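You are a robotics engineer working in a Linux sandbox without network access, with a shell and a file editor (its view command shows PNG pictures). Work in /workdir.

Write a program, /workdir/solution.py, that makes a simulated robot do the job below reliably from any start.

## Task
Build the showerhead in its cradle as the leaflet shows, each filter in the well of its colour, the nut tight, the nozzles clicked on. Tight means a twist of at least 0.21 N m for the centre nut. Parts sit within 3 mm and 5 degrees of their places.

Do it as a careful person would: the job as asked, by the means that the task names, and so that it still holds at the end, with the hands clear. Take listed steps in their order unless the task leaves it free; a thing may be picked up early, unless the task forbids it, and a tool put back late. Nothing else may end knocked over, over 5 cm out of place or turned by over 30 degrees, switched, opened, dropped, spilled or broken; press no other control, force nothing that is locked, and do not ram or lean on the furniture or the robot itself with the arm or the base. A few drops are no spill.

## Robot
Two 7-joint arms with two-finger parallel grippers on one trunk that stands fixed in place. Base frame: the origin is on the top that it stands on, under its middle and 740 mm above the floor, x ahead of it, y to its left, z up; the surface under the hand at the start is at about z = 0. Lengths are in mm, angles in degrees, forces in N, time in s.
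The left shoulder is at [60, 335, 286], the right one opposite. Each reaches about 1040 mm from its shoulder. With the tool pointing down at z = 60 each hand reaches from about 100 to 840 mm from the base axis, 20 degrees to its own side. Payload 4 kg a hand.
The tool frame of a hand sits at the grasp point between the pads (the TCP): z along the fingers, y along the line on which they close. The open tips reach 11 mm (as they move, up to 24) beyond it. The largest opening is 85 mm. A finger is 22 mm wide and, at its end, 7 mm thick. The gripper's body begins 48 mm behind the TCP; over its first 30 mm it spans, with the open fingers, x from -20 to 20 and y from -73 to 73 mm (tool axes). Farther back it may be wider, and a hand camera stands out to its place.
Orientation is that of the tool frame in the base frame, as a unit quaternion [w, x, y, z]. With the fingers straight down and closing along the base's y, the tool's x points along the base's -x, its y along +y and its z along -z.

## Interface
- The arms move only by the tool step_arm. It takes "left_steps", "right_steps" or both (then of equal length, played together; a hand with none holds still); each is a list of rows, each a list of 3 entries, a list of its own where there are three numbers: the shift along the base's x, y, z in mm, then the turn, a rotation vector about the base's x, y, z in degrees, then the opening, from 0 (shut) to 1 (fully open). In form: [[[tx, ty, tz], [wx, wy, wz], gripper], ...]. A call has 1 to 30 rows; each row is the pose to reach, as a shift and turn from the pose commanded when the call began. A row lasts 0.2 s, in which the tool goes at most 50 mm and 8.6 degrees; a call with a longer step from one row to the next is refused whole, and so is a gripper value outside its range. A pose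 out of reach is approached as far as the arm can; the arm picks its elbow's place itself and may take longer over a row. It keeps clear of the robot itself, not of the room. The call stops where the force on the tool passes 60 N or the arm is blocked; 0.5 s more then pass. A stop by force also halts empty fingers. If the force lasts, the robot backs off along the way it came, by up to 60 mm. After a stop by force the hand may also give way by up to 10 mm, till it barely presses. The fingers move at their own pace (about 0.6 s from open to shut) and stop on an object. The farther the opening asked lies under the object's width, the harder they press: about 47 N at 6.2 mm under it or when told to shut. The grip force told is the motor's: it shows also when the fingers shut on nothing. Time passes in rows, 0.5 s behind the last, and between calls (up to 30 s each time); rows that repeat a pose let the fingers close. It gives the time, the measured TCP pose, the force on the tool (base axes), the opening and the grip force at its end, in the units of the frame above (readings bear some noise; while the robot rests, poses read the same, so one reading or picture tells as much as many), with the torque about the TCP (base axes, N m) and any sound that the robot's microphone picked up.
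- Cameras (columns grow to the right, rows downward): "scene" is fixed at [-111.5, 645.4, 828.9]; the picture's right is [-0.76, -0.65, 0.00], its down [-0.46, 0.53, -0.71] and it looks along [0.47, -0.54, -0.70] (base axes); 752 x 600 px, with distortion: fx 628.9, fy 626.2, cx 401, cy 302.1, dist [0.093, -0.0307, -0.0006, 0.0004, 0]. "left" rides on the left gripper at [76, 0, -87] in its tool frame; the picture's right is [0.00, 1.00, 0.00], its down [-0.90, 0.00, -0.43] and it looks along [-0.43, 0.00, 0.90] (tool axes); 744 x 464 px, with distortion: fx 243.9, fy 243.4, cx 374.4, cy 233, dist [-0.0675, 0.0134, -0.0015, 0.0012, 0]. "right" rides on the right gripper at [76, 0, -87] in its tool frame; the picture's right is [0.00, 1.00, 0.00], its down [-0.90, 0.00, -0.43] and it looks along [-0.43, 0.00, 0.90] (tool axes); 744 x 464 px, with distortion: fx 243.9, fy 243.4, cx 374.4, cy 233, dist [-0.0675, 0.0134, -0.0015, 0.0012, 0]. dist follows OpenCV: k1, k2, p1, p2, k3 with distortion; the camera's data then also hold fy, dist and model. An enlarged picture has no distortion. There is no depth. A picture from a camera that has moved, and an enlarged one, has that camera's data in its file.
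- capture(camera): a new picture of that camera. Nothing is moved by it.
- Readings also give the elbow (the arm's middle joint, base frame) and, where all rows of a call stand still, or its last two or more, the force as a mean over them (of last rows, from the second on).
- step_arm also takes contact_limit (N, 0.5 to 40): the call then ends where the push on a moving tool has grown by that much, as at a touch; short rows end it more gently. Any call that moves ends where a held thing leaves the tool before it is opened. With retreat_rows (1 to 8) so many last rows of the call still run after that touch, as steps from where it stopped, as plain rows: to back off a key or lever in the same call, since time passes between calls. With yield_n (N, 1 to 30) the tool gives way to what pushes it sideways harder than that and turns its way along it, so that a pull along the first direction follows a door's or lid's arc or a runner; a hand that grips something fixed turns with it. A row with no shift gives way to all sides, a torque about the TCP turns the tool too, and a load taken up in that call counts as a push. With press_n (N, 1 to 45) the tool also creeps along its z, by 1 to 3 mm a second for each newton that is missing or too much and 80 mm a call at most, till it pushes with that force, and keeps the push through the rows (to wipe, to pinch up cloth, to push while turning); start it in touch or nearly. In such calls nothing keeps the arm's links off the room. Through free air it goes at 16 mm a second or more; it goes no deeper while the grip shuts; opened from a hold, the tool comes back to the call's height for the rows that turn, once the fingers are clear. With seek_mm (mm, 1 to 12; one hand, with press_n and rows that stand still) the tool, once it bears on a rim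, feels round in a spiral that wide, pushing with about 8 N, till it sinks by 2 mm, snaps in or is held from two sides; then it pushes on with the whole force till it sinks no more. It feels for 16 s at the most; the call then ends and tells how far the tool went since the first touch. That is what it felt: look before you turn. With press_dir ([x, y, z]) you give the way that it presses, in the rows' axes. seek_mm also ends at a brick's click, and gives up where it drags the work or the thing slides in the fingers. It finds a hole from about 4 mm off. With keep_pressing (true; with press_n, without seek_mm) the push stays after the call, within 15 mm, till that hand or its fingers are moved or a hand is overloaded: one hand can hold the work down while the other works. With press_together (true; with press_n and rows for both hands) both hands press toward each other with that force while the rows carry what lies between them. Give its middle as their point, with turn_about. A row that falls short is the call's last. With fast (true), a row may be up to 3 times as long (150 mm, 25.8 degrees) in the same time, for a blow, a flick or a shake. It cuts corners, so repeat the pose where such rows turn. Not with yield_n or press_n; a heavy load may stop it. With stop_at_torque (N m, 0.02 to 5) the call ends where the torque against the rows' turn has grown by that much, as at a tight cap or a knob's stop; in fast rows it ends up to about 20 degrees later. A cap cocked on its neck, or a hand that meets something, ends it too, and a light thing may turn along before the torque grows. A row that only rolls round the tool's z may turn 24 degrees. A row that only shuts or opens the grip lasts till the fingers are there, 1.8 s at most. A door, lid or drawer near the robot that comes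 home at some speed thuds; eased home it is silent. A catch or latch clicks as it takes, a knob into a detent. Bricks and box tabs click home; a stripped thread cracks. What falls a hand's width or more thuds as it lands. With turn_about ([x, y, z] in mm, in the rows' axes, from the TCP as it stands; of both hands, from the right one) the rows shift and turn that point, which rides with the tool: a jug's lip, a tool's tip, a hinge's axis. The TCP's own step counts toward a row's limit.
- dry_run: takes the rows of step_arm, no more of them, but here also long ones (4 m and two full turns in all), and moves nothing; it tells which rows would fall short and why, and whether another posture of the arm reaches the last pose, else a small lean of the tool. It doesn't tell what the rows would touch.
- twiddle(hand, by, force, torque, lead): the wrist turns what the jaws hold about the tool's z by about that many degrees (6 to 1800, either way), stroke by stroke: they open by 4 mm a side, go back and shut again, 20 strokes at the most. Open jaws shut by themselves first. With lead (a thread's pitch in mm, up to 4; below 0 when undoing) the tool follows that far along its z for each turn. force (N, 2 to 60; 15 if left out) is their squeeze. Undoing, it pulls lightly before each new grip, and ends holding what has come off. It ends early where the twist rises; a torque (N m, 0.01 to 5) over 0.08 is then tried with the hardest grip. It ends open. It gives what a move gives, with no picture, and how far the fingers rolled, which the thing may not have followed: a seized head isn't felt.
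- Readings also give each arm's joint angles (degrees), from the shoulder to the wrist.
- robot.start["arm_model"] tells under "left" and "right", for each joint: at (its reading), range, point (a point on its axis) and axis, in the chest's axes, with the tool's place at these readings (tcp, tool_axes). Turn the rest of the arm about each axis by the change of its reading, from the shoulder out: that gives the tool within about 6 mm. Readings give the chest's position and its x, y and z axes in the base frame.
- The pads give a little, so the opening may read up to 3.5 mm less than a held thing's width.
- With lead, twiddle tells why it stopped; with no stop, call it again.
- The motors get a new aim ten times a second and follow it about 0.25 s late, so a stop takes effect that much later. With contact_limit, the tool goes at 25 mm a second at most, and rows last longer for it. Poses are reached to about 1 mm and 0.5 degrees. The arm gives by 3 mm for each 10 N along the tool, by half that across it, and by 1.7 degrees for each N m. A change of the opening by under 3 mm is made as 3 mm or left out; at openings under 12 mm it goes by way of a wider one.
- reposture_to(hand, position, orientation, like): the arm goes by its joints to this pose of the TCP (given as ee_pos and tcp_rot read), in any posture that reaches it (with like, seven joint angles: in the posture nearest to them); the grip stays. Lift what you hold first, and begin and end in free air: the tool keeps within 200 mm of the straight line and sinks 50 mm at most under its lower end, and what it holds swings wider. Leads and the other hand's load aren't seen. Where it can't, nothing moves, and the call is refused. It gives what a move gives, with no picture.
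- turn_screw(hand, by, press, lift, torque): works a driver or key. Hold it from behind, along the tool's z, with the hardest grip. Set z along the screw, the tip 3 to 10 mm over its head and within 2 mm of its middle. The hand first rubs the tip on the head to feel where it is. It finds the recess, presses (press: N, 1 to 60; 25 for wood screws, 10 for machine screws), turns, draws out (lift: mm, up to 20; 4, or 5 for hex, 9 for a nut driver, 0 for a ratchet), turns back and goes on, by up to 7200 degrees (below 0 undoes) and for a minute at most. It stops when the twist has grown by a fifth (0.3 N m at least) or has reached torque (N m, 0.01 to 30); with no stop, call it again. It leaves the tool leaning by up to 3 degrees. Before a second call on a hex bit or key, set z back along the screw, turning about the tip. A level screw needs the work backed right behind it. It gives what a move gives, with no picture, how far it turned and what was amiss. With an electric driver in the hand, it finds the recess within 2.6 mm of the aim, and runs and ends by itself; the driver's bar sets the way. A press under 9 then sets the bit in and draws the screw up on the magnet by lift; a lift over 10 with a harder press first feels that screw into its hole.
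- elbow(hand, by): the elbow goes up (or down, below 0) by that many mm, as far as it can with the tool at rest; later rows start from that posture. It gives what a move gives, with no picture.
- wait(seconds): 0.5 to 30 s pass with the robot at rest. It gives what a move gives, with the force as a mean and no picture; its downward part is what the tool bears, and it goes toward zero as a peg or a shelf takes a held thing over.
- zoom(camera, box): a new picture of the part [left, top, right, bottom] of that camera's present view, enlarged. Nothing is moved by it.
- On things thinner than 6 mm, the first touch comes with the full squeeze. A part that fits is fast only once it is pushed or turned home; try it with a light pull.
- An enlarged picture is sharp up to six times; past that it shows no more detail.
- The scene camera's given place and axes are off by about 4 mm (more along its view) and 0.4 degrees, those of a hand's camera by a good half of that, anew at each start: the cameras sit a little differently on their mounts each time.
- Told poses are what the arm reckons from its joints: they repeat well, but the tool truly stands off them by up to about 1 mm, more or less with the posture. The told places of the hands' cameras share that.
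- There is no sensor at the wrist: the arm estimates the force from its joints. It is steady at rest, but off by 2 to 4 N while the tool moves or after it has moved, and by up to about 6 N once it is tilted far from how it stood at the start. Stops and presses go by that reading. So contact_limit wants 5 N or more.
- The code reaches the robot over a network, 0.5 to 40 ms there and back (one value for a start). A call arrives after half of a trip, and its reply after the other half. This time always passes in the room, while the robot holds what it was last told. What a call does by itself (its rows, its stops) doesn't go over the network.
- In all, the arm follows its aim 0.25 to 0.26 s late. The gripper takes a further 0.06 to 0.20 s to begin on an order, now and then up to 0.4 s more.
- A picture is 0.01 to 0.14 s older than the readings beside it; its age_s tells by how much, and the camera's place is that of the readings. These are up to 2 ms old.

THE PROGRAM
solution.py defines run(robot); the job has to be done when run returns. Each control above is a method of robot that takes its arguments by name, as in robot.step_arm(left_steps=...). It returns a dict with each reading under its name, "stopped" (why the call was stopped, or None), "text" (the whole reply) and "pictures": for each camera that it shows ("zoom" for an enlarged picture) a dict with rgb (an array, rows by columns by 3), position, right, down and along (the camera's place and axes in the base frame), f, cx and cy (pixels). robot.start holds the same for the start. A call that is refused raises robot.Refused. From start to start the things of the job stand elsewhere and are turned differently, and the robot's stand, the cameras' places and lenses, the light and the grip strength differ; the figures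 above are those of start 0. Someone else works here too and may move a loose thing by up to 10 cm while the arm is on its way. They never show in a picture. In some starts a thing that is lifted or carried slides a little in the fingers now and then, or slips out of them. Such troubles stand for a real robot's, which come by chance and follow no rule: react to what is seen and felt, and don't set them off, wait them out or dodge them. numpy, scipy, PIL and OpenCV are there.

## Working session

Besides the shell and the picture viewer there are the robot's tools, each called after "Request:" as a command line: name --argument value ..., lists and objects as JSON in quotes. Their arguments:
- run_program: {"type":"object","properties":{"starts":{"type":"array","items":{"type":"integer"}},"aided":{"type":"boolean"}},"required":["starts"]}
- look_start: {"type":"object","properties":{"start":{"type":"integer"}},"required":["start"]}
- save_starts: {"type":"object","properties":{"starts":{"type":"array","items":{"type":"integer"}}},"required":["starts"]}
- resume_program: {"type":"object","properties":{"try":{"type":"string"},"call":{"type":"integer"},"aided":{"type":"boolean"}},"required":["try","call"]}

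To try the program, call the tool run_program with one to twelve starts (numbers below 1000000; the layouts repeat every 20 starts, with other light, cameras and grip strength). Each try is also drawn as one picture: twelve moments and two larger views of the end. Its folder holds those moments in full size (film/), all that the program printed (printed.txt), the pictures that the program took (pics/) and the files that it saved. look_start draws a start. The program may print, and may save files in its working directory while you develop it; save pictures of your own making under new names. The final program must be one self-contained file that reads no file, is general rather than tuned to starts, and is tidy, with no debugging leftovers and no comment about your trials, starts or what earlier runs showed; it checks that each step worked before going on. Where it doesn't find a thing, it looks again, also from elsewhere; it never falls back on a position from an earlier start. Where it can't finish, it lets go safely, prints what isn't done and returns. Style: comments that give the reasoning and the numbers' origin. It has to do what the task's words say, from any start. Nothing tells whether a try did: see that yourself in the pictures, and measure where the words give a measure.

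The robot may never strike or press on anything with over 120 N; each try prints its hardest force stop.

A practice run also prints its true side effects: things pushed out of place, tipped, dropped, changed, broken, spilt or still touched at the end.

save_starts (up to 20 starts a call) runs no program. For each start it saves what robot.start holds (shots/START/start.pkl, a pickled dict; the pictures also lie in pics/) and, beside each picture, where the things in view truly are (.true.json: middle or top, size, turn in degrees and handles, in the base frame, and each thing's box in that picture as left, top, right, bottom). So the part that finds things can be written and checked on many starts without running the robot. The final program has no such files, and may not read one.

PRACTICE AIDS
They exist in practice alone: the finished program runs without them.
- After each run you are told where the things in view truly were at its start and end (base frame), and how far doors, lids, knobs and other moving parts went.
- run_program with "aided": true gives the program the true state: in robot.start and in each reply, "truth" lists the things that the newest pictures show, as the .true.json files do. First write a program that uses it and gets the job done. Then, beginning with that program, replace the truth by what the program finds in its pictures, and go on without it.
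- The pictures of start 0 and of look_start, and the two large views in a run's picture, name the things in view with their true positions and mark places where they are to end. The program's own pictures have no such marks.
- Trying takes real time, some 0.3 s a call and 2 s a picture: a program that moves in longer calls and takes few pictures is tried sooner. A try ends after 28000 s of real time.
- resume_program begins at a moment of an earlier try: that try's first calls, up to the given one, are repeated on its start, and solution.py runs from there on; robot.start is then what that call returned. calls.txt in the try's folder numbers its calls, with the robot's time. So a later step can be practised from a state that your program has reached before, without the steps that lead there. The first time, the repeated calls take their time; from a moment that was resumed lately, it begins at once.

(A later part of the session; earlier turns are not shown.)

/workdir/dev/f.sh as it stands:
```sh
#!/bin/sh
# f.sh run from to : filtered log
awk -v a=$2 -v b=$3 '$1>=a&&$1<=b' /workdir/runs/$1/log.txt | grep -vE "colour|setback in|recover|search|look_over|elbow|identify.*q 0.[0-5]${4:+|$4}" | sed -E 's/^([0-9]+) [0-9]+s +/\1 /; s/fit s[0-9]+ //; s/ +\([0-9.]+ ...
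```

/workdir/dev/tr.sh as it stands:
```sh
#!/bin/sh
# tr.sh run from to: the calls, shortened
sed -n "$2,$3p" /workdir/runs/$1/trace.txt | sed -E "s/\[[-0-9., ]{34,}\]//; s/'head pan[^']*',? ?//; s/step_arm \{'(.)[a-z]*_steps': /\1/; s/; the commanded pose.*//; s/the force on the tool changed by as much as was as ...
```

Request:
run_program --starts '[283,291,321,325,327,328,344,346,349,353,356,358]'

```text
start 283: the program ran to its end; ended at 2564 s after 1155 calls; force stops 0; side effects: none; picture: runs/032_start283/film.png
truly, at the start (base frame, mm): post seal middle [191.0, 133.0, 12.0], turned -47.0 degrees; cotton filter middle [164.0, 332.0, 12.0], turned 106.0 degrees; carbon filter middle [162.0, 80.0, 12.0], turned 169.0 degrees; citrus filter middle [357.0, 263.0, 12.0], turned -87.0 degrees; mineral filter middle [502.0, 169.0, 12.0], turned 145.0 degrees; diffuser disc middle [414.0, 389.0, 8.0], turned 53.0 degrees; spray plate middle [353.0, -258.0, 18.0], turned -40.0 degrees; nozzle middle [281.0, 109.0, 8.0], turned -154.0 degrees; nozzle middle [197.0, -197.0, 8.0], turned -179.0 degrees; nozzle middle [193.0, -51.0, 8.0], turned -134.0 degrees; nozzle middle [385.0, -112.0, 8.0], turned 20.0 degrees; nozzle middle [405.0, 177.0, 8.0], turned 175.0 degrees; nozzle middle [335.0, 112.0, 8.0], turned 124.0 degrees; centre nut middle [126.0, 217.0, 8.0], turned -131.0 degrees; showerhead body middle [394.0, 0.0, 48.0], turned -90.0 degrees; shower leaflet middle [685.0, 290.0, 133.0], turned -85.0 degrees
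truly, at the end (base frame, mm): spray plate middle [319.0, 1.0, 55.0], turned -31.0 degrees; nozzle middle [350.0, -17.0, 70.0], turned 152.0 degrees; nozzle middle [288.0, -17.0, 70.0], turned -177.0 degrees; nozzle middle [350.0, 19.0, 71.0], turned -162.0 degrees; nozzle middle [288.0, 19.0, 70.0], turned 94.0 degrees; nozzle middle [319.0, -35.0, 70.0], turned 104.0 degrees; nozzle middle [319.0, 37.0, 70.0], turned 158.0 degrees; centre nut middle [319.0, 0.0, 81.0], turned -124.0 degrees
post seal: injected drop; trying again
carbon filter: injected drop; trying again
mineral filter: injected drop; trying again
centre nut: injected drop; trying again
nozzle: injected drop; trying again
nozzle: injected drop; trying again
nozzle: the nozzle is no longer where it was; trying again
The showerhead is built.

start 291: the program ran to its end; ended at 1154 s after 739 calls; force stops 0; side effects: none; picture: runs/032_start291/film.png
truly, at the start (base frame, mm): post seal middle [238.0, 161.0, 12.0], turned 156.0 degrees; cotton filter middle [406.0, 225.0, 12.0], turned -58.0 degrees; carbon filter middle [383.0, 172.0, 12.0], turned 121.0 degrees; citrus filter middle [222.0, -178.0, 12.0], turned 163.0 degrees; mineral filter middle [163.0, 50.0, 12.0], turned 20.0 degrees; diffuser disc middle [298.0, 265.0, 8.0], turned 3.0 degrees; spray plate middle [375.0, -249.0, 18.0], turned 67.0 degrees; nozzle middle [244.0, -354.0, 8.0], turned 40.0 degrees; nozzle middle [119.0, -198.0, 8.0], turned -29.0 degrees; nozzle middle [218.0, 16.0, 8.0], turned 140.0 degrees; nozzle middle [187.0, -67.0, 8.0], turned -123.0 degrees; nozzle middle [241.0, -231.0, 8.0], turned 98.0 degrees; nozzle middle [189.0, -249.0, 8.0], turned 66.0 degrees; centre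 nut middle [397.0, 77.0, 8.0], turned -32.0 degrees; showerhead body middle [394.0, -50.0, 48.0], turned -90.0 degrees; shower leaflet middle [690.0, 219.0, 133.0], turned -99.0 degrees
truly, at the end (base frame, mm): spray plate middle [320.0, -49.0, 55.0], turned 90.0 degrees; nozzle middle [351.0, -67.0, 70.0], turned 9.0 degrees; nozzle middle [289.0, -67.0, 70.0], turned 94.0 degrees; nozzle middle [320.0, -13.0, 70.0], turned -152.0 degrees; nozzle middle [351.0, -31.0, 70.0], turned 142.0 degrees; nozzle middle [289.0, -31.0, 70.0], turned 135.0 degrees; nozzle middle [320.0, -85.0, 70.0], turned 30.0 degrees; centre nut middle [319.0, -49.0, 81.0], turned -43.0 degrees
post seal: injected drop; trying again
cotton filter: injected drop; trying again
mineral filter: injected drop; trying again
nozzle: injected drop; trying again
nozzle: injected drop; trying again
nozzle: injected drop; trying again
The showerhead is built.

start 321: the program ran to its end; ended at 1061 s after 616 calls; force stops 0; side effects: none; picture: runs/032_start321/film.png
truly, at the start (base frame, mm): post seal middle [312.0, 310.0, 12.0], turned -6.0 degrees; cotton filter middle [145.0, 159.0, 12.0], turned -29.0 degrees; carbon filter middle [301.0, 238.0, 12.0], turned 152.0 degrees; citrus filter middle [192.0, 247.0, 12.0], turned -36.0 degrees; mineral filter middle [312.0, 155.0, 12.0], turned 78.0 degrees; diffuser disc middle [283.0, 454.0, 8.0], turned 101.0 degrees; spray plate middle [390.0, -246.0, 18.0], turned 88.0 degrees; nozzle middle [134.0, 24.0, 8.0], turned 34.0 degrees; nozzle middle [349.0, -133.0, 8.0], turned 131.0 degrees; nozzle middle [204.0, -156.0, 8.0], turned 148.0 degrees; nozzle middle [199.0, -84.0, 8.0], turned -153.0 degrees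; nozzle middle [262.0, -150.0, 8.0], turned -176.0 degrees; nozzle middle [351.0, -339.0, 8.0], turned -83.0 degrees; centre nut middle [198.0, 41.0, 8.0], turned 81.0 degrees; showerhead body middle [394.0, 0.0, 48.0], turned -90.0 degrees; shower leaflet middle [537.0, 356.0, 133.0], turned -93.0 degrees
truly, at the end (base frame, mm): spray plate middle [319.0, -1.0, 56.0], turned 151.0 degrees; nozzle middle [319.0, 35.0, 70.0], turned -90.0 degrees; nozzle middle [320.0, -37.0, 70.0], turned -104.0 degrees; nozzle middle [288.0, -19.0, 70.0], turned -134.0 degrees; nozzle middle [350.0, 17.0, 70.0], turned -60.0 degrees; nozzle middle [288.0, 17.0, 71.0], turned -107.0 degrees; nozzle middle [351.0, -19.0, 70.0], turned -121.0 degrees; centre nut middle [320.0, -1.0, 81.0], turned 29.0 degrees; shower leaflet middle [537.0, 356.0, 133.0], turned -93.0 degrees
citrus filter: injected drop; trying again
nozzle: injected drop; trying again
The showerhead is built.

start 325: the program ran to its end; ended at 918 s after 583 calls; force stops 0; side effects: none; picture: runs/032_start325/film.png
truly, at the start (base frame, mm): post seal middle [237.0, 296.0, 12.0], turned -100.0 degrees; cotton filter middle [285.0, 224.0, 12.0], turned -118.0 degrees; carbon filter middle [88.0, 191.0, 12.0], turned -34.0 degrees; citrus filter middle [117.0, 113.0, 12.0], turned -164.0 degrees; mineral filter middle [141.0, 336.0, 12.0], turned 141.0 degrees; diffuser disc middle [387.0, 362.0, 8.0], turned -65.0 degrees; spray plate middle [304.0, -80.0, 18.0], turned 118.0 degrees; nozzle middle [334.0, -245.0, 8.0], turned -23.0 degrees; nozzle middle [199.0, -59.0, 8.0], turned 53.0 degrees; nozzle middle [439.0, 15.0, 8.0], turned -7.0 degrees; nozzle middle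 [117.0, 4.0, 8.0], turned 112.0 degrees; nozzle middle [188.0, 2.0, 8.0], turned 16.0 degrees; nozzle middle [355.0, 223.0, 8.0], turned -25.0 degrees; centre nut middle [407.0, 266.0, 8.0], turned 169.0 degrees; showerhead body middle [344.0, 100.0, 48.0], turned -90.0 degrees; shower leaflet middle [613.0, 401.0, 133.0], turned -100.0 degrees
truly, at the end (base frame, mm): spray plate middle [270.0, 100.0, 55.0], turned 90.0 degrees; nozzle middle [301.0, 82.0, 70.0], turned 98.0 degrees; nozzle middle [239.0, 82.0, 70.0], turned 10.0 degrees; nozzle middle [270.0, 64.0, 70.0], turned -19.0 degrees; nozzle middle [239.0, 118.0, 70.0], turned 58.0 degrees; nozzle middle [301.0, 118.0, 70.0], turned -26.0 degrees; nozzle middle [270.0, 136.0, 70.0], turned 38.0 degrees; centre nut middle [270.0, 100.0, 81.0], turned -120.0 degrees; showerhead body middle [344.0, 100.0, 48.0], turned -90.0 degrees
centre nut: injected drop; trying again
nozzle: injected drop; trying again
The showerhead is built.

start 327: the program ran to its end; ended at 899 s after 601 calls; force stops 0; side effects: none; picture: runs/032_start327/film.png
truly, at the start (base frame, mm): post seal middle [340.0, 368.0, 12.0], turned -75.0 degrees; cotton filter middle [399.0, 517.0, 12.0], turned -107.0 degrees; carbon filter middle [330.0, 265.0, 12.0], turned -124.0 degrees; citrus filter middle [423.0, 441.0, 12.0], turned 22.0 degrees; mineral filter middle [435.0, 346.0, 12.0], turned 124.0 degrees; diffuser disc middle [473.0, 238.0, 8.0], turned 149.0 degrees; spray plate middle [29.0, 174.0, 18.0], turned 160.0 degrees; nozzle middle [240.0, 307.0, 8.0], turned 34.0 degrees; nozzle middle [82.0, -63.0, 8.0], turned -128.0 degrees; nozzle middle [266.0, 279.0, 8.0], turned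 125.0 degrees; nozzle middle [197.0, -113.0, 8.0], turned 40.0 degrees; nozzle middle [129.0, -202.0, 8.0], turned 167.0 degrees; nozzle middle [171.0, 193.0, 8.0], turned -127.0 degrees; centre nut middle [218.0, -47.0, 8.0], turned 83.0 degrees; showerhead body middle [350.0, 75.0, 48.0], turned -135.0 degrees; shower leaflet middle [725.0, 184.0, 133.0], turned -140.0 degrees
truly, at the end (base frame, mm): post seal middle [298.0, 127.0, 30.0], turned -116.0 degrees; cotton filter middle [297.0, 96.0, 30.0], turned -161.0 degrees; carbon filter middle [329.0, 127.0, 30.0], turned -109.0 degrees; citrus filter middle [298.0, 159.0, 30.0], turned -113.0 degrees; mineral filter middle [265.0, 128.0, 30.0], turned 168.0 degrees; diffuser disc middle [297.0, 127.0, 50.0], turned -178.0 degrees; spray plate middle [297.0, 127.0, 56.0], turned 105.0 degrees; nozzle middle [323.0, 152.0, 70.0], turned 75.0 degrees; nozzle middle [272.0, 102.0, 70.0], turned -33.0 degrees; nozzle middle [263.0, 137.0, 70.0], turned 29.0 degrees; nozzle middle [288.0, 162.0, 70.0], turned -1.0 degrees; nozzle middle [306.0, 92.0, 70.0], turned 83.0 degrees; nozzle middle [332.0, 118.0, 71.0], turned 131.0 degrees; centre nut middle [298.0, 128.0, 81.0], turned 64.0 degrees; hose clips box middle [233.0, -559.0, 35.0], turned -131.0 degrees; showerhead body middle [350.0, 74.0, 48.0], turned -136.0 degrees
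cotton filter: injected drop; trying again
cotton filter: stopped in row 5 (right hand): the arm was blocked (upper arm on something outside); the commanded pose is now the measured one; trying again
nozzle: the nozzle is no longer where it was; trying again
nozzle: injected drop; trying again
nozzle: no hand can get to a free spot on the table; trying again
The showerhead is built.

start 328: the program ran to its end; ended at 1372 s after 705 calls; force stops 0; side effects: none; picture: runs/032_start328/film.png
truly, at the start (base frame, mm): post seal middle [356.0, -17.0, 12.0], turned 24.0 degrees; cotton filter middle [436.0, 323.0, 12.0], turned -164.0 degrees; carbon filter middle [168.0, 369.0, 12.0], turned 16.0 degrees; citrus filter middle [462.0, -37.0, 12.0], turned -151.0 degrees; mineral filter middle [354.0, 274.0, 12.0], turned 151.0 degrees; diffuser disc middle [416.0, 456.0, 8.0], turned -90.0 degrees; spray plate middle [426.0, -185.0, 18.0], turned 169.0 degrees; nozzle middle [103.0, -81.0, 8.0], turned -175.0 degrees; nozzle middle [75.0, -179.0, 8.0], turned 92.0 degrees; nozzle middle [543.0, -47.0, 8.0], turned -39.0 degrees; nozzle middle [289.0, -36.0, 8.0], turned -40.0 degrees; nozzle middle [304.0, -91.0, 8.0], turned 0.0 degrees; nozzle middle [300.0, 226.0, 8.0], turned 117.0 degrees; centre nut middle [248.0, 345.0, 8.0], turned -161.0 degrees; showerhead body middle [394.0, 100.0, 48.0], turned -90.0 degrees; shower leaflet middle [618.0, 416.0, 133.0], turned -78.0 degrees
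truly, at the end (base frame, mm): spray plate middle [320.0, 100.0, 55.0], turned 150.0 degrees; nozzle middle [289.0, 82.0, 71.0], turned -50.0 degrees; nozzle middle [351.0, 82.0, 70.0], turned 64.0 degrees; nozzle middle [320.0, 64.0, 70.0], turned -105.0 degrees; nozzle middle [351.0, 118.0, 70.0], turned -16.0 degrees; nozzle middle [320.0, 136.0, 70.0], turned -39.0 degrees; nozzle middle [289.0, 118.0, 70.0], turned -30.0 degrees; centre nut middle [320.0, 100.0, 81.0], turned 141.0 degrees; shower leaflet middle [618.0, 416.0, 133.0], turned -78.0 degrees; showerhead body middle [394.0, 100.0, 48.0], turned -90.0 degrees
citrus filter: injected drop; trying again
mineral filter: injected drop; trying again
nozzle: injected drop; trying again
nozzle: the nozzle is no longer where it was; trying again
nozzle: injected drop; trying again
The showerhead is built.

start 344: the program ran to its end; ended at 866 s after 578 calls; force stops 0; side effects: none; picture: runs/032_start344/film.png
truly, at the start (base frame, mm): post seal middle [247.0, -63.0, 12.0], turned -13.0 degrees; cotton filter middle [229.0, 243.0, 12.0], turned 110.0 degrees; carbon filter middle [305.0, 284.0, 12.0], turned 53.0 degrees; citrus filter middle [162.0, 149.0, 12.0], turned 20.0 degrees; mineral filter middle [139.0, 274.0, 12.0], turned 93.0 degrees; diffuser disc middle [221.0, 462.0, 8.0], turned -157.0 degrees; spray plate middle [441.0, -141.0, 18.0], turned -81.0 degrees; nozzle middle [103.0, -31.0, 8.0], turned -33.0 degrees; nozzle middle [136.0, -127.0, 8.0], turned -135.0 degrees; nozzle middle [386.0, -4.0, 8.0], turned -62.0 degrees; nozzle middle [231.0, -190.0, 8.0], turned 112.0 degrees; nozzle middle [62.0, -149.0, 8.0], turned -30.0 degrees; centre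 nut middle [364.0, 250.0, 8.0], turned 168.0 degrees; showerhead body middle [344.0, 100.0, 48.0], turned -90.0 degrees; shower leaflet middle [637.0, 353.0, 133.0], turned -82.0 degrees
truly, at the end (base frame, mm): post seal middle [270.0, 101.0, 30.0], turned -1.0 degrees; cotton filter middle [293.0, 78.0, 30.0], turned 169.0 degrees; carbon filter middle [293.0, 123.0, 30.0], turned -67.0 degrees; citrus filter middle [247.0, 123.0, 30.0], turned 39.0 degrees; mineral filter middle [247.0, 78.0, 30.0], turned -53.0 degrees; diffuser disc middle [270.0, 101.0, 50.0], turned -150.0 degrees; spray plate middle [270.0, 101.0, 56.0], turned -30.0 degrees; nozzle middle [301.0, 119.0, 70.0], turned 38.0 degrees; nozzle middle [239.0, 119.0, 70.0], turned 25.0 degrees; nozzle middle [239.0, 83.0, 70.0], turned -22.0 degrees; nozzle middle [270.0, 137.0, 71.0], turned -12.0 degrees; nozzle middle [270.0, 65.0, 70.0], turned -170.0 degrees; nozzle middle [301.0, 83.0, 70.0], turned -99.0 degrees; centre nut middle [270.0, 100.0, 81.0], turned 43.0 degrees; showerhead body middle [344.0, 100.0, 48.0], turned -90.0 degrees; shower leaflet middle [637.0, 353.0, 133.0], turned -82.0 degrees
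citrus filter: injected drop; trying again
nozzle: injected drop; trying again
nozzle: stopped in row 5 (right hand): the held thing left the tool; the commanded pose is now the measured one; trying again
The showerhead is built.

start 346: the program ran to its end; ended at 979 s after 231 calls; force stops 0; side effects: none; picture: runs/032_start346/film.png
truly, at the start (base frame, mm): post seal middle [323.0, 253.0, 12.0], turned 149.0 degrees; cotton filter middle [218.0, 163.0, 12.0], turned -136.0 degrees; citrus filter middle [143.0, -1.0, 12.0], turned 80.0 degrees; mineral filter middle [62.0, 75.0, 12.0], turned -10.0 degrees; diffuser disc middle [325.0, 157.0, 8.0], turned -78.0 degrees; spray plate middle [236.0, -288.0, 18.0], turned 0.0 degrees; nozzle middle [258.0, 266.0, 8.0], turned 62.0 degrees; nozzle middle [159.0, -201.0, 8.0], turned -162.0 degrees; nozzle middle [432.0, -237.0, 8.0], turned 154.0 degrees; nozzle middle [222.0, -165.0, 8.0], turned 62.0 degrees; nozzle middle [445.0, 39.0, 8.0], turned -28.0 degrees; nozzle middle [376.0, -189.0, 8.0], turned -54.0 degrees; centre nut middle [334.0, 52.0, 8.0], turned -133.0 degrees; showerhead body middle [344.0, -50.0, 48.0], turned -90.0 degrees; shower leaflet middle [523.0, 304.0, 133.0], turned -86.0 degrees; hose clips box middle [710.0, -580.0, 35.0], turned -86.0 degrees
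truly, at the end (base frame, mm): post seal middle [303.0, 140.0, 15.0], turned 147.0 degrees; cotton filter middle [218.0, 163.0, 12.0], turned -136.0 degrees; carbon filter middle [115.0, 277.0, 12.0], turned -93.0 degrees; citrus filter middle [143.0, -1.0, 12.0], turned 80.0 degrees; mineral filter middle [62.0, 75.0, 12.0], turned -10.0 degrees; diffuser disc middle [325.0, 157.0, 8.0], turned -78.0 degrees; spray plate middle [236.0, -288.0, 18.0], turned 0.0 degrees; nozzle middle [258.0, 266.0, 8.0], turned 62.0 degrees; nozzle middle [159.0, -201.0, 8.0], turned -162.0 degrees; nozzle middle [432.0, -237.0, 8.0], turned 154.0 degrees; nozzle middle [222.0, -165.0, 8.0], turned 62.0 degrees; nozzle middle [445.0, 39.0, 8.0], turned -28.0 degrees; nozzle middle [376.0, -189.0, 8.0], turned -54.0 degrees; centre nut middle [334.0, 52.0, 8.0], turned -133.0 degrees; showerhead body middle [344.0, -50.0, 48.0], turned -90.0 degrees; shower leaflet middle [523.0, 304.0, 133.0], turned -86.0 degrees
post seal: injected drop; trying again
Stopped, because the post seal is nowhere to be seen. Not fitted: post seal, cotton filter, carbon filter, citrus filter, mineral filter, diffuser disc, spray plate, centre nut, nozzle, nozzle, nozzle, nozzle, nozzle, nozzle.

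start 349: the program ran to its end; ended at 919 s after 591 calls; force stops 0; side effects: none; picture: runs/032_start349/film.png
truly, at the start (base frame, mm): post seal middle [253.0, 448.0, 12.0], turned -102.0 degrees; cotton filter middle [240.0, 165.0, 12.0], turned -16.0 degrees; carbon filter middle [330.0, 215.0, 12.0], turned 80.0 degrees; citrus filter middle [119.0, 125.0, 12.0], turned -34.0 degrees; mineral filter middle [310.0, 143.0, 12.0], turned -85.0 degrees; diffuser disc middle [194.0, 266.0, 8.0], turned -98.0 degrees; spray plate middle [420.0, -243.0, 18.0], turned 68.0 degrees; nozzle middle [291.0, -264.0, 8.0], turned 51.0 degrees; nozzle middle [227.0, -218.0, 8.0], turned 29.0 degrees; nozzle middle [489.0, -85.0, 8.0], turned -113.0 degrees; nozzle middle [244.0, -345.0, 8.0], turned 160.0 degrees; nozzle middle [63.0, -165.0, 8.0], turned -178.0 degrees; nozzle middle [183.0, -169.0, 8.0], turned -23.0 degrees; centre nut middle [338.0, -71.0, 8.0], turned -7.0 degrees; shower leaflet middle [591.0, 368.0, 133.0], turned -88.0 degrees; showerhead body middle [344.0, 50.0, 48.0], turned -90.0 degrees
truly, at the end (base frame, mm): spray plate middle [270.0, 50.0, 55.0], turned 90.0 degrees; nozzle middle [270.0, 14.0, 70.0], turned -37.0 degrees; nozzle middle [239.0, 68.0, 70.0], turned 98.0 degrees; nozzle middle [270.0, 86.0, 70.0], turned 131.0 degrees; nozzle middle [301.0, 32.0, 70.0], turned -51.0 degrees; nozzle middle [239.0, 32.0, 70.0], turned -84.0 degrees; nozzle middle [301.0, 68.0, 70.0], turned 146.0 degrees; centre nut middle [270.0, 50.0, 81.0], turned 11.0 degrees; shower leaflet middle [591.0, 368.0, 133.0], turned -88.0 degrees
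cotton filter: injected drop; trying again
carbon filter: injected drop; trying again
nozzle: injected drop; trying again
nozzle: injected drop; trying again
The showerhead is built.

start 353: the program ran to its end; ended at 861 s after 565 calls; force stops 0; side effects: none; picture: runs/032_start353/film.png
truly, at the start (base frame, mm): post seal middle [210.0, -89.0, 12.0], turned -61.0 degrees; cotton filter middle [293.0, 162.0, 12.0], turned 149.0 degrees; carbon filter middle [171.0, 324.0, 12.0], turned 18.0 degrees; citrus filter middle [347.0, 231.0, 12.0], turned 8.0 degrees; mineral filter middle [217.0, 126.0, 12.0], turned -111.0 degrees; diffuser disc middle [276.0, 335.0, 8.0], turned -103.0 degrees; spray plate middle [517.0, -194.0, 18.0], turned -117.0 degrees; nozzle middle [175.0, 74.0, 8.0], turned -137.0 degrees; nozzle middle [326.0, -92.0, 8.0], turned -128.0 degrees; nozzle middle [355.0, -223.0, 8.0], turned -127.0 degrees; nozzle middle [262.0, -224.0, 8.0], turned -30.0 degrees; nozzle middle [131.0, 101.0, 8.0], turned 172.0 degrees; nozzle middle [504.0, 157.0, 8.0], turned -34.0 degrees; centre nut middle [393.0, -85.0, 8.0], turned -54.0 degrees; showerhead body middle [394.0, 50.0, 48.0], turned -90.0 degrees; shower leaflet middle [647.0, 380.0, 133.0], turned -93.0 degrees
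truly, at the end (base frame, mm): post seal middle [319.0, 50.0, 30.0], turned -32.0 degrees; cotton filter middle [343.0, 27.0, 30.0], turned -154.0 degrees; carbon filter middle [342.0, 72.0, 30.0], turned -43.0 degrees; citrus filter middle [297.0, 72.0, 30.0], turned 72.0 degrees; mineral filter middle [298.0, 27.0, 30.0], turned 169.0 degrees; diffuser disc middle [320.0, 50.0, 50.0], turned -155.0 degrees; spray plate middle [320.0, 49.0, 55.0], turned -30.0 degrees; nozzle middle [351.0, 67.0, 70.0], turned 171.0 degrees; nozzle middle [320.0, 85.0, 70.0], turned -75.0 degrees; nozzle middle [351.0, 31.0, 71.0], turned -75.0 degrees; nozzle middle [320.0, 13.0, 70.0], turned -44.0 degrees; nozzle middle [289.0, 67.0, 70.0], turned -150.0 degrees; nozzle middle [289.0, 31.0, 70.0], turned 55.0 degrees; centre nut middle [320.0, 49.0, 81.0], turned -69.0 degrees
carbon filter: the carbon filter is no longer where it was; trying again
citrus filter: injected drop; trying again
spray plate: injected drop; trying again
The showerhead is built.

start 356: the program ran to its end; ended at 763 s after 544 calls; force stops 0; side effects: none; picture: runs/032_start356/film.png
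truly, at the start (base frame, mm): post seal middle [283.0, 350.0, 12.0], turned 7.0 degrees; cotton filter middle [171.0, 231.0, 12.0], turned 58.0 degrees; carbon filter middle [355.0, 206.0, 12.0], turned -98.0 degrees; citrus filter middle [239.0, -39.0, 12.0], turned -12.0 degrees; mineral filter middle [284.0, 280.0, 12.0], turned -145.0 degrees; diffuser disc middle [371.0, 324.0, 8.0], turned 90.0 degrees; spray plate middle [222.0, -310.0, 18.0], turned 54.0 degrees; nozzle middle [388.0, -62.0, 8.0], turned 14.0 degrees; nozzle middle [440.0, 3.0, 8.0], turned -21.0 degrees; nozzle middle [262.0, -133.0, 8.0], turned -37.0 degrees; nozzle middle [332.0, -223.0, 8.0], turned 79.0 degrees; nozzle middle [168.0, -77.0, 8.0], turned -141.0 degrees; nozzle middle [393.0, -16.0, 8.0], turned -68.0 degrees; centre nut middle [402.0, 470.0, 8.0], turned 152.0 degrees; showerhead body middle [394.0, 100.0, 48.0], turned -90.0 degrees
truly, at the end (base frame, mm): post seal middle [320.0, 100.0, 30.0], turned -27.0 degrees; cotton filter middle [343.0, 77.0, 30.0], turned 118.0 degrees; carbon filter middle [342.0, 122.0, 30.0], turned -174.0 degrees; citrus filter middle [298.0, 123.0, 30.0], turned 78.0 degrees; mineral filter middle [298.0, 77.0, 30.0], turned -90.0 degrees; diffuser disc middle [320.0, 100.0, 50.0], turned 113.0 degrees; spray plate middle [320.0, 101.0, 55.0], turned 90.0 degrees; nozzle middle [289.0, 119.0, 70.0], turned 49.0 degrees; nozzle middle [321.0, 137.0, 70.0], turned -31.0 degrees; nozzle middle [320.0, 65.0, 70.0], turned -77.0 degrees; nozzle middle [351.0, 83.0, 71.0], turned 157.0 degrees; nozzle middle [289.0, 83.0, 70.0], turned -46.0 degrees; nozzle middle [352.0, 119.0, 70.0], turned 10.0 degrees; centre nut middle [320.0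, 100.0, 81.0], turned 80.0 degrees; showerhead body middle [395.0, 100.0, 48.0], turned -90.0 degrees
The showerhead is built.

start 358: the program ran to its end; ended at 947 s after 626 calls; force stops 0; side effects: none; picture: runs/032_start358/film.png
truly, at the start (base frame, mm): post seal middle [55.0, 189.0, 12.0], turned -157.0 degrees; cotton filter middle [271.0, 412.0, 12.0], turned 143.0 degrees; carbon filter middle [369.0, 250.0, 12.0], turned -168.0 degrees; citrus filter middle [145.0, 9.0, 12.0], turned -99.0 degrees; mineral filter middle [149.0, 146.0, 12.0], turned -58.0 degrees; diffuser disc middle [374.0, 339.0, 8.0], turned -173.0 degrees; spray plate middle [462.0, -75.0, 18.0], turned 160.0 degrees; nozzle middle [114.0, 198.0, 8.0], turned -99.0 degrees; nozzle middle [261.0, 318.0, 8.0], turned 143.0 degrees; nozzle middle [302.0, -199.0, 8.0], turned -76.0 degrees; nozzle middle [305.0, -9.0, 8.0], turned 93.0 degrees; nozzle middle [295.0, -73.0, 8.0], turned -20.0 degrees; nozzle middle [103.0, 133.0, 8.0], turned -94.0 degrees; centre nut middle [218.0, 244.0, 8.0], turned -55.0 degrees; showerhead body middle [344.0, 150.0, 48.0], turned -90.0 degrees; shower leaflet middle [579.0, 440.0, 133.0], turned -84.0 degrees
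truly, at the end (base frame, mm): post seal middle [271.0, 150.0, 30.0], turned -174.0 degrees; cotton filter middle [293.0, 128.0, 30.0], turned 82.0 degrees; carbon filter middle [293.0, 173.0, 30.0], turned 125.0 degrees; citrus filter middle [248.0, 173.0, 30.0], turned -5.0 degrees; mineral filter middle [247.0, 128.0, 30.0], turned -119.0 degrees; diffuser disc middle [271.0, 150.0, 50.0], turned 101.0 degrees; spray plate middle [270.0, 150.0, 55.0], turned -152.0 degrees; nozzle middle [240.0, 169.0, 70.0], turned -7.0 degrees; nozzle middle [272.0, 186.0, 70.0], turned -118.0 degrees; nozzle middle [301.0, 131.0, 70.0], turned -77.0 degrees; nozzle middle [302.0, 167.0, 70.0], turned 68.0 degrees; nozzle middle [238.0, 133.0, 70.0], turned -33.0 degrees; nozzle middle [269.0, 114.0, 70.0], turned 90.0 degrees; centre nut middle [270.0, 150.0, 81.0], turned -81.0 degrees; showerhead body middle [345.0, 150.0, 48.0], turned -90.0 degrees; shower leaflet middle [579.0, 440.0, 133.0], turned -84.0 degrees
post seal: the right arm fell short; trying again
carbon filter: injected drop; trying again
diffuser disc: the diffuser disc was not between the fingers; trying again
centre nut: injected drop; trying again
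nozzle: injected drop; trying again
The showerhead is built.
```

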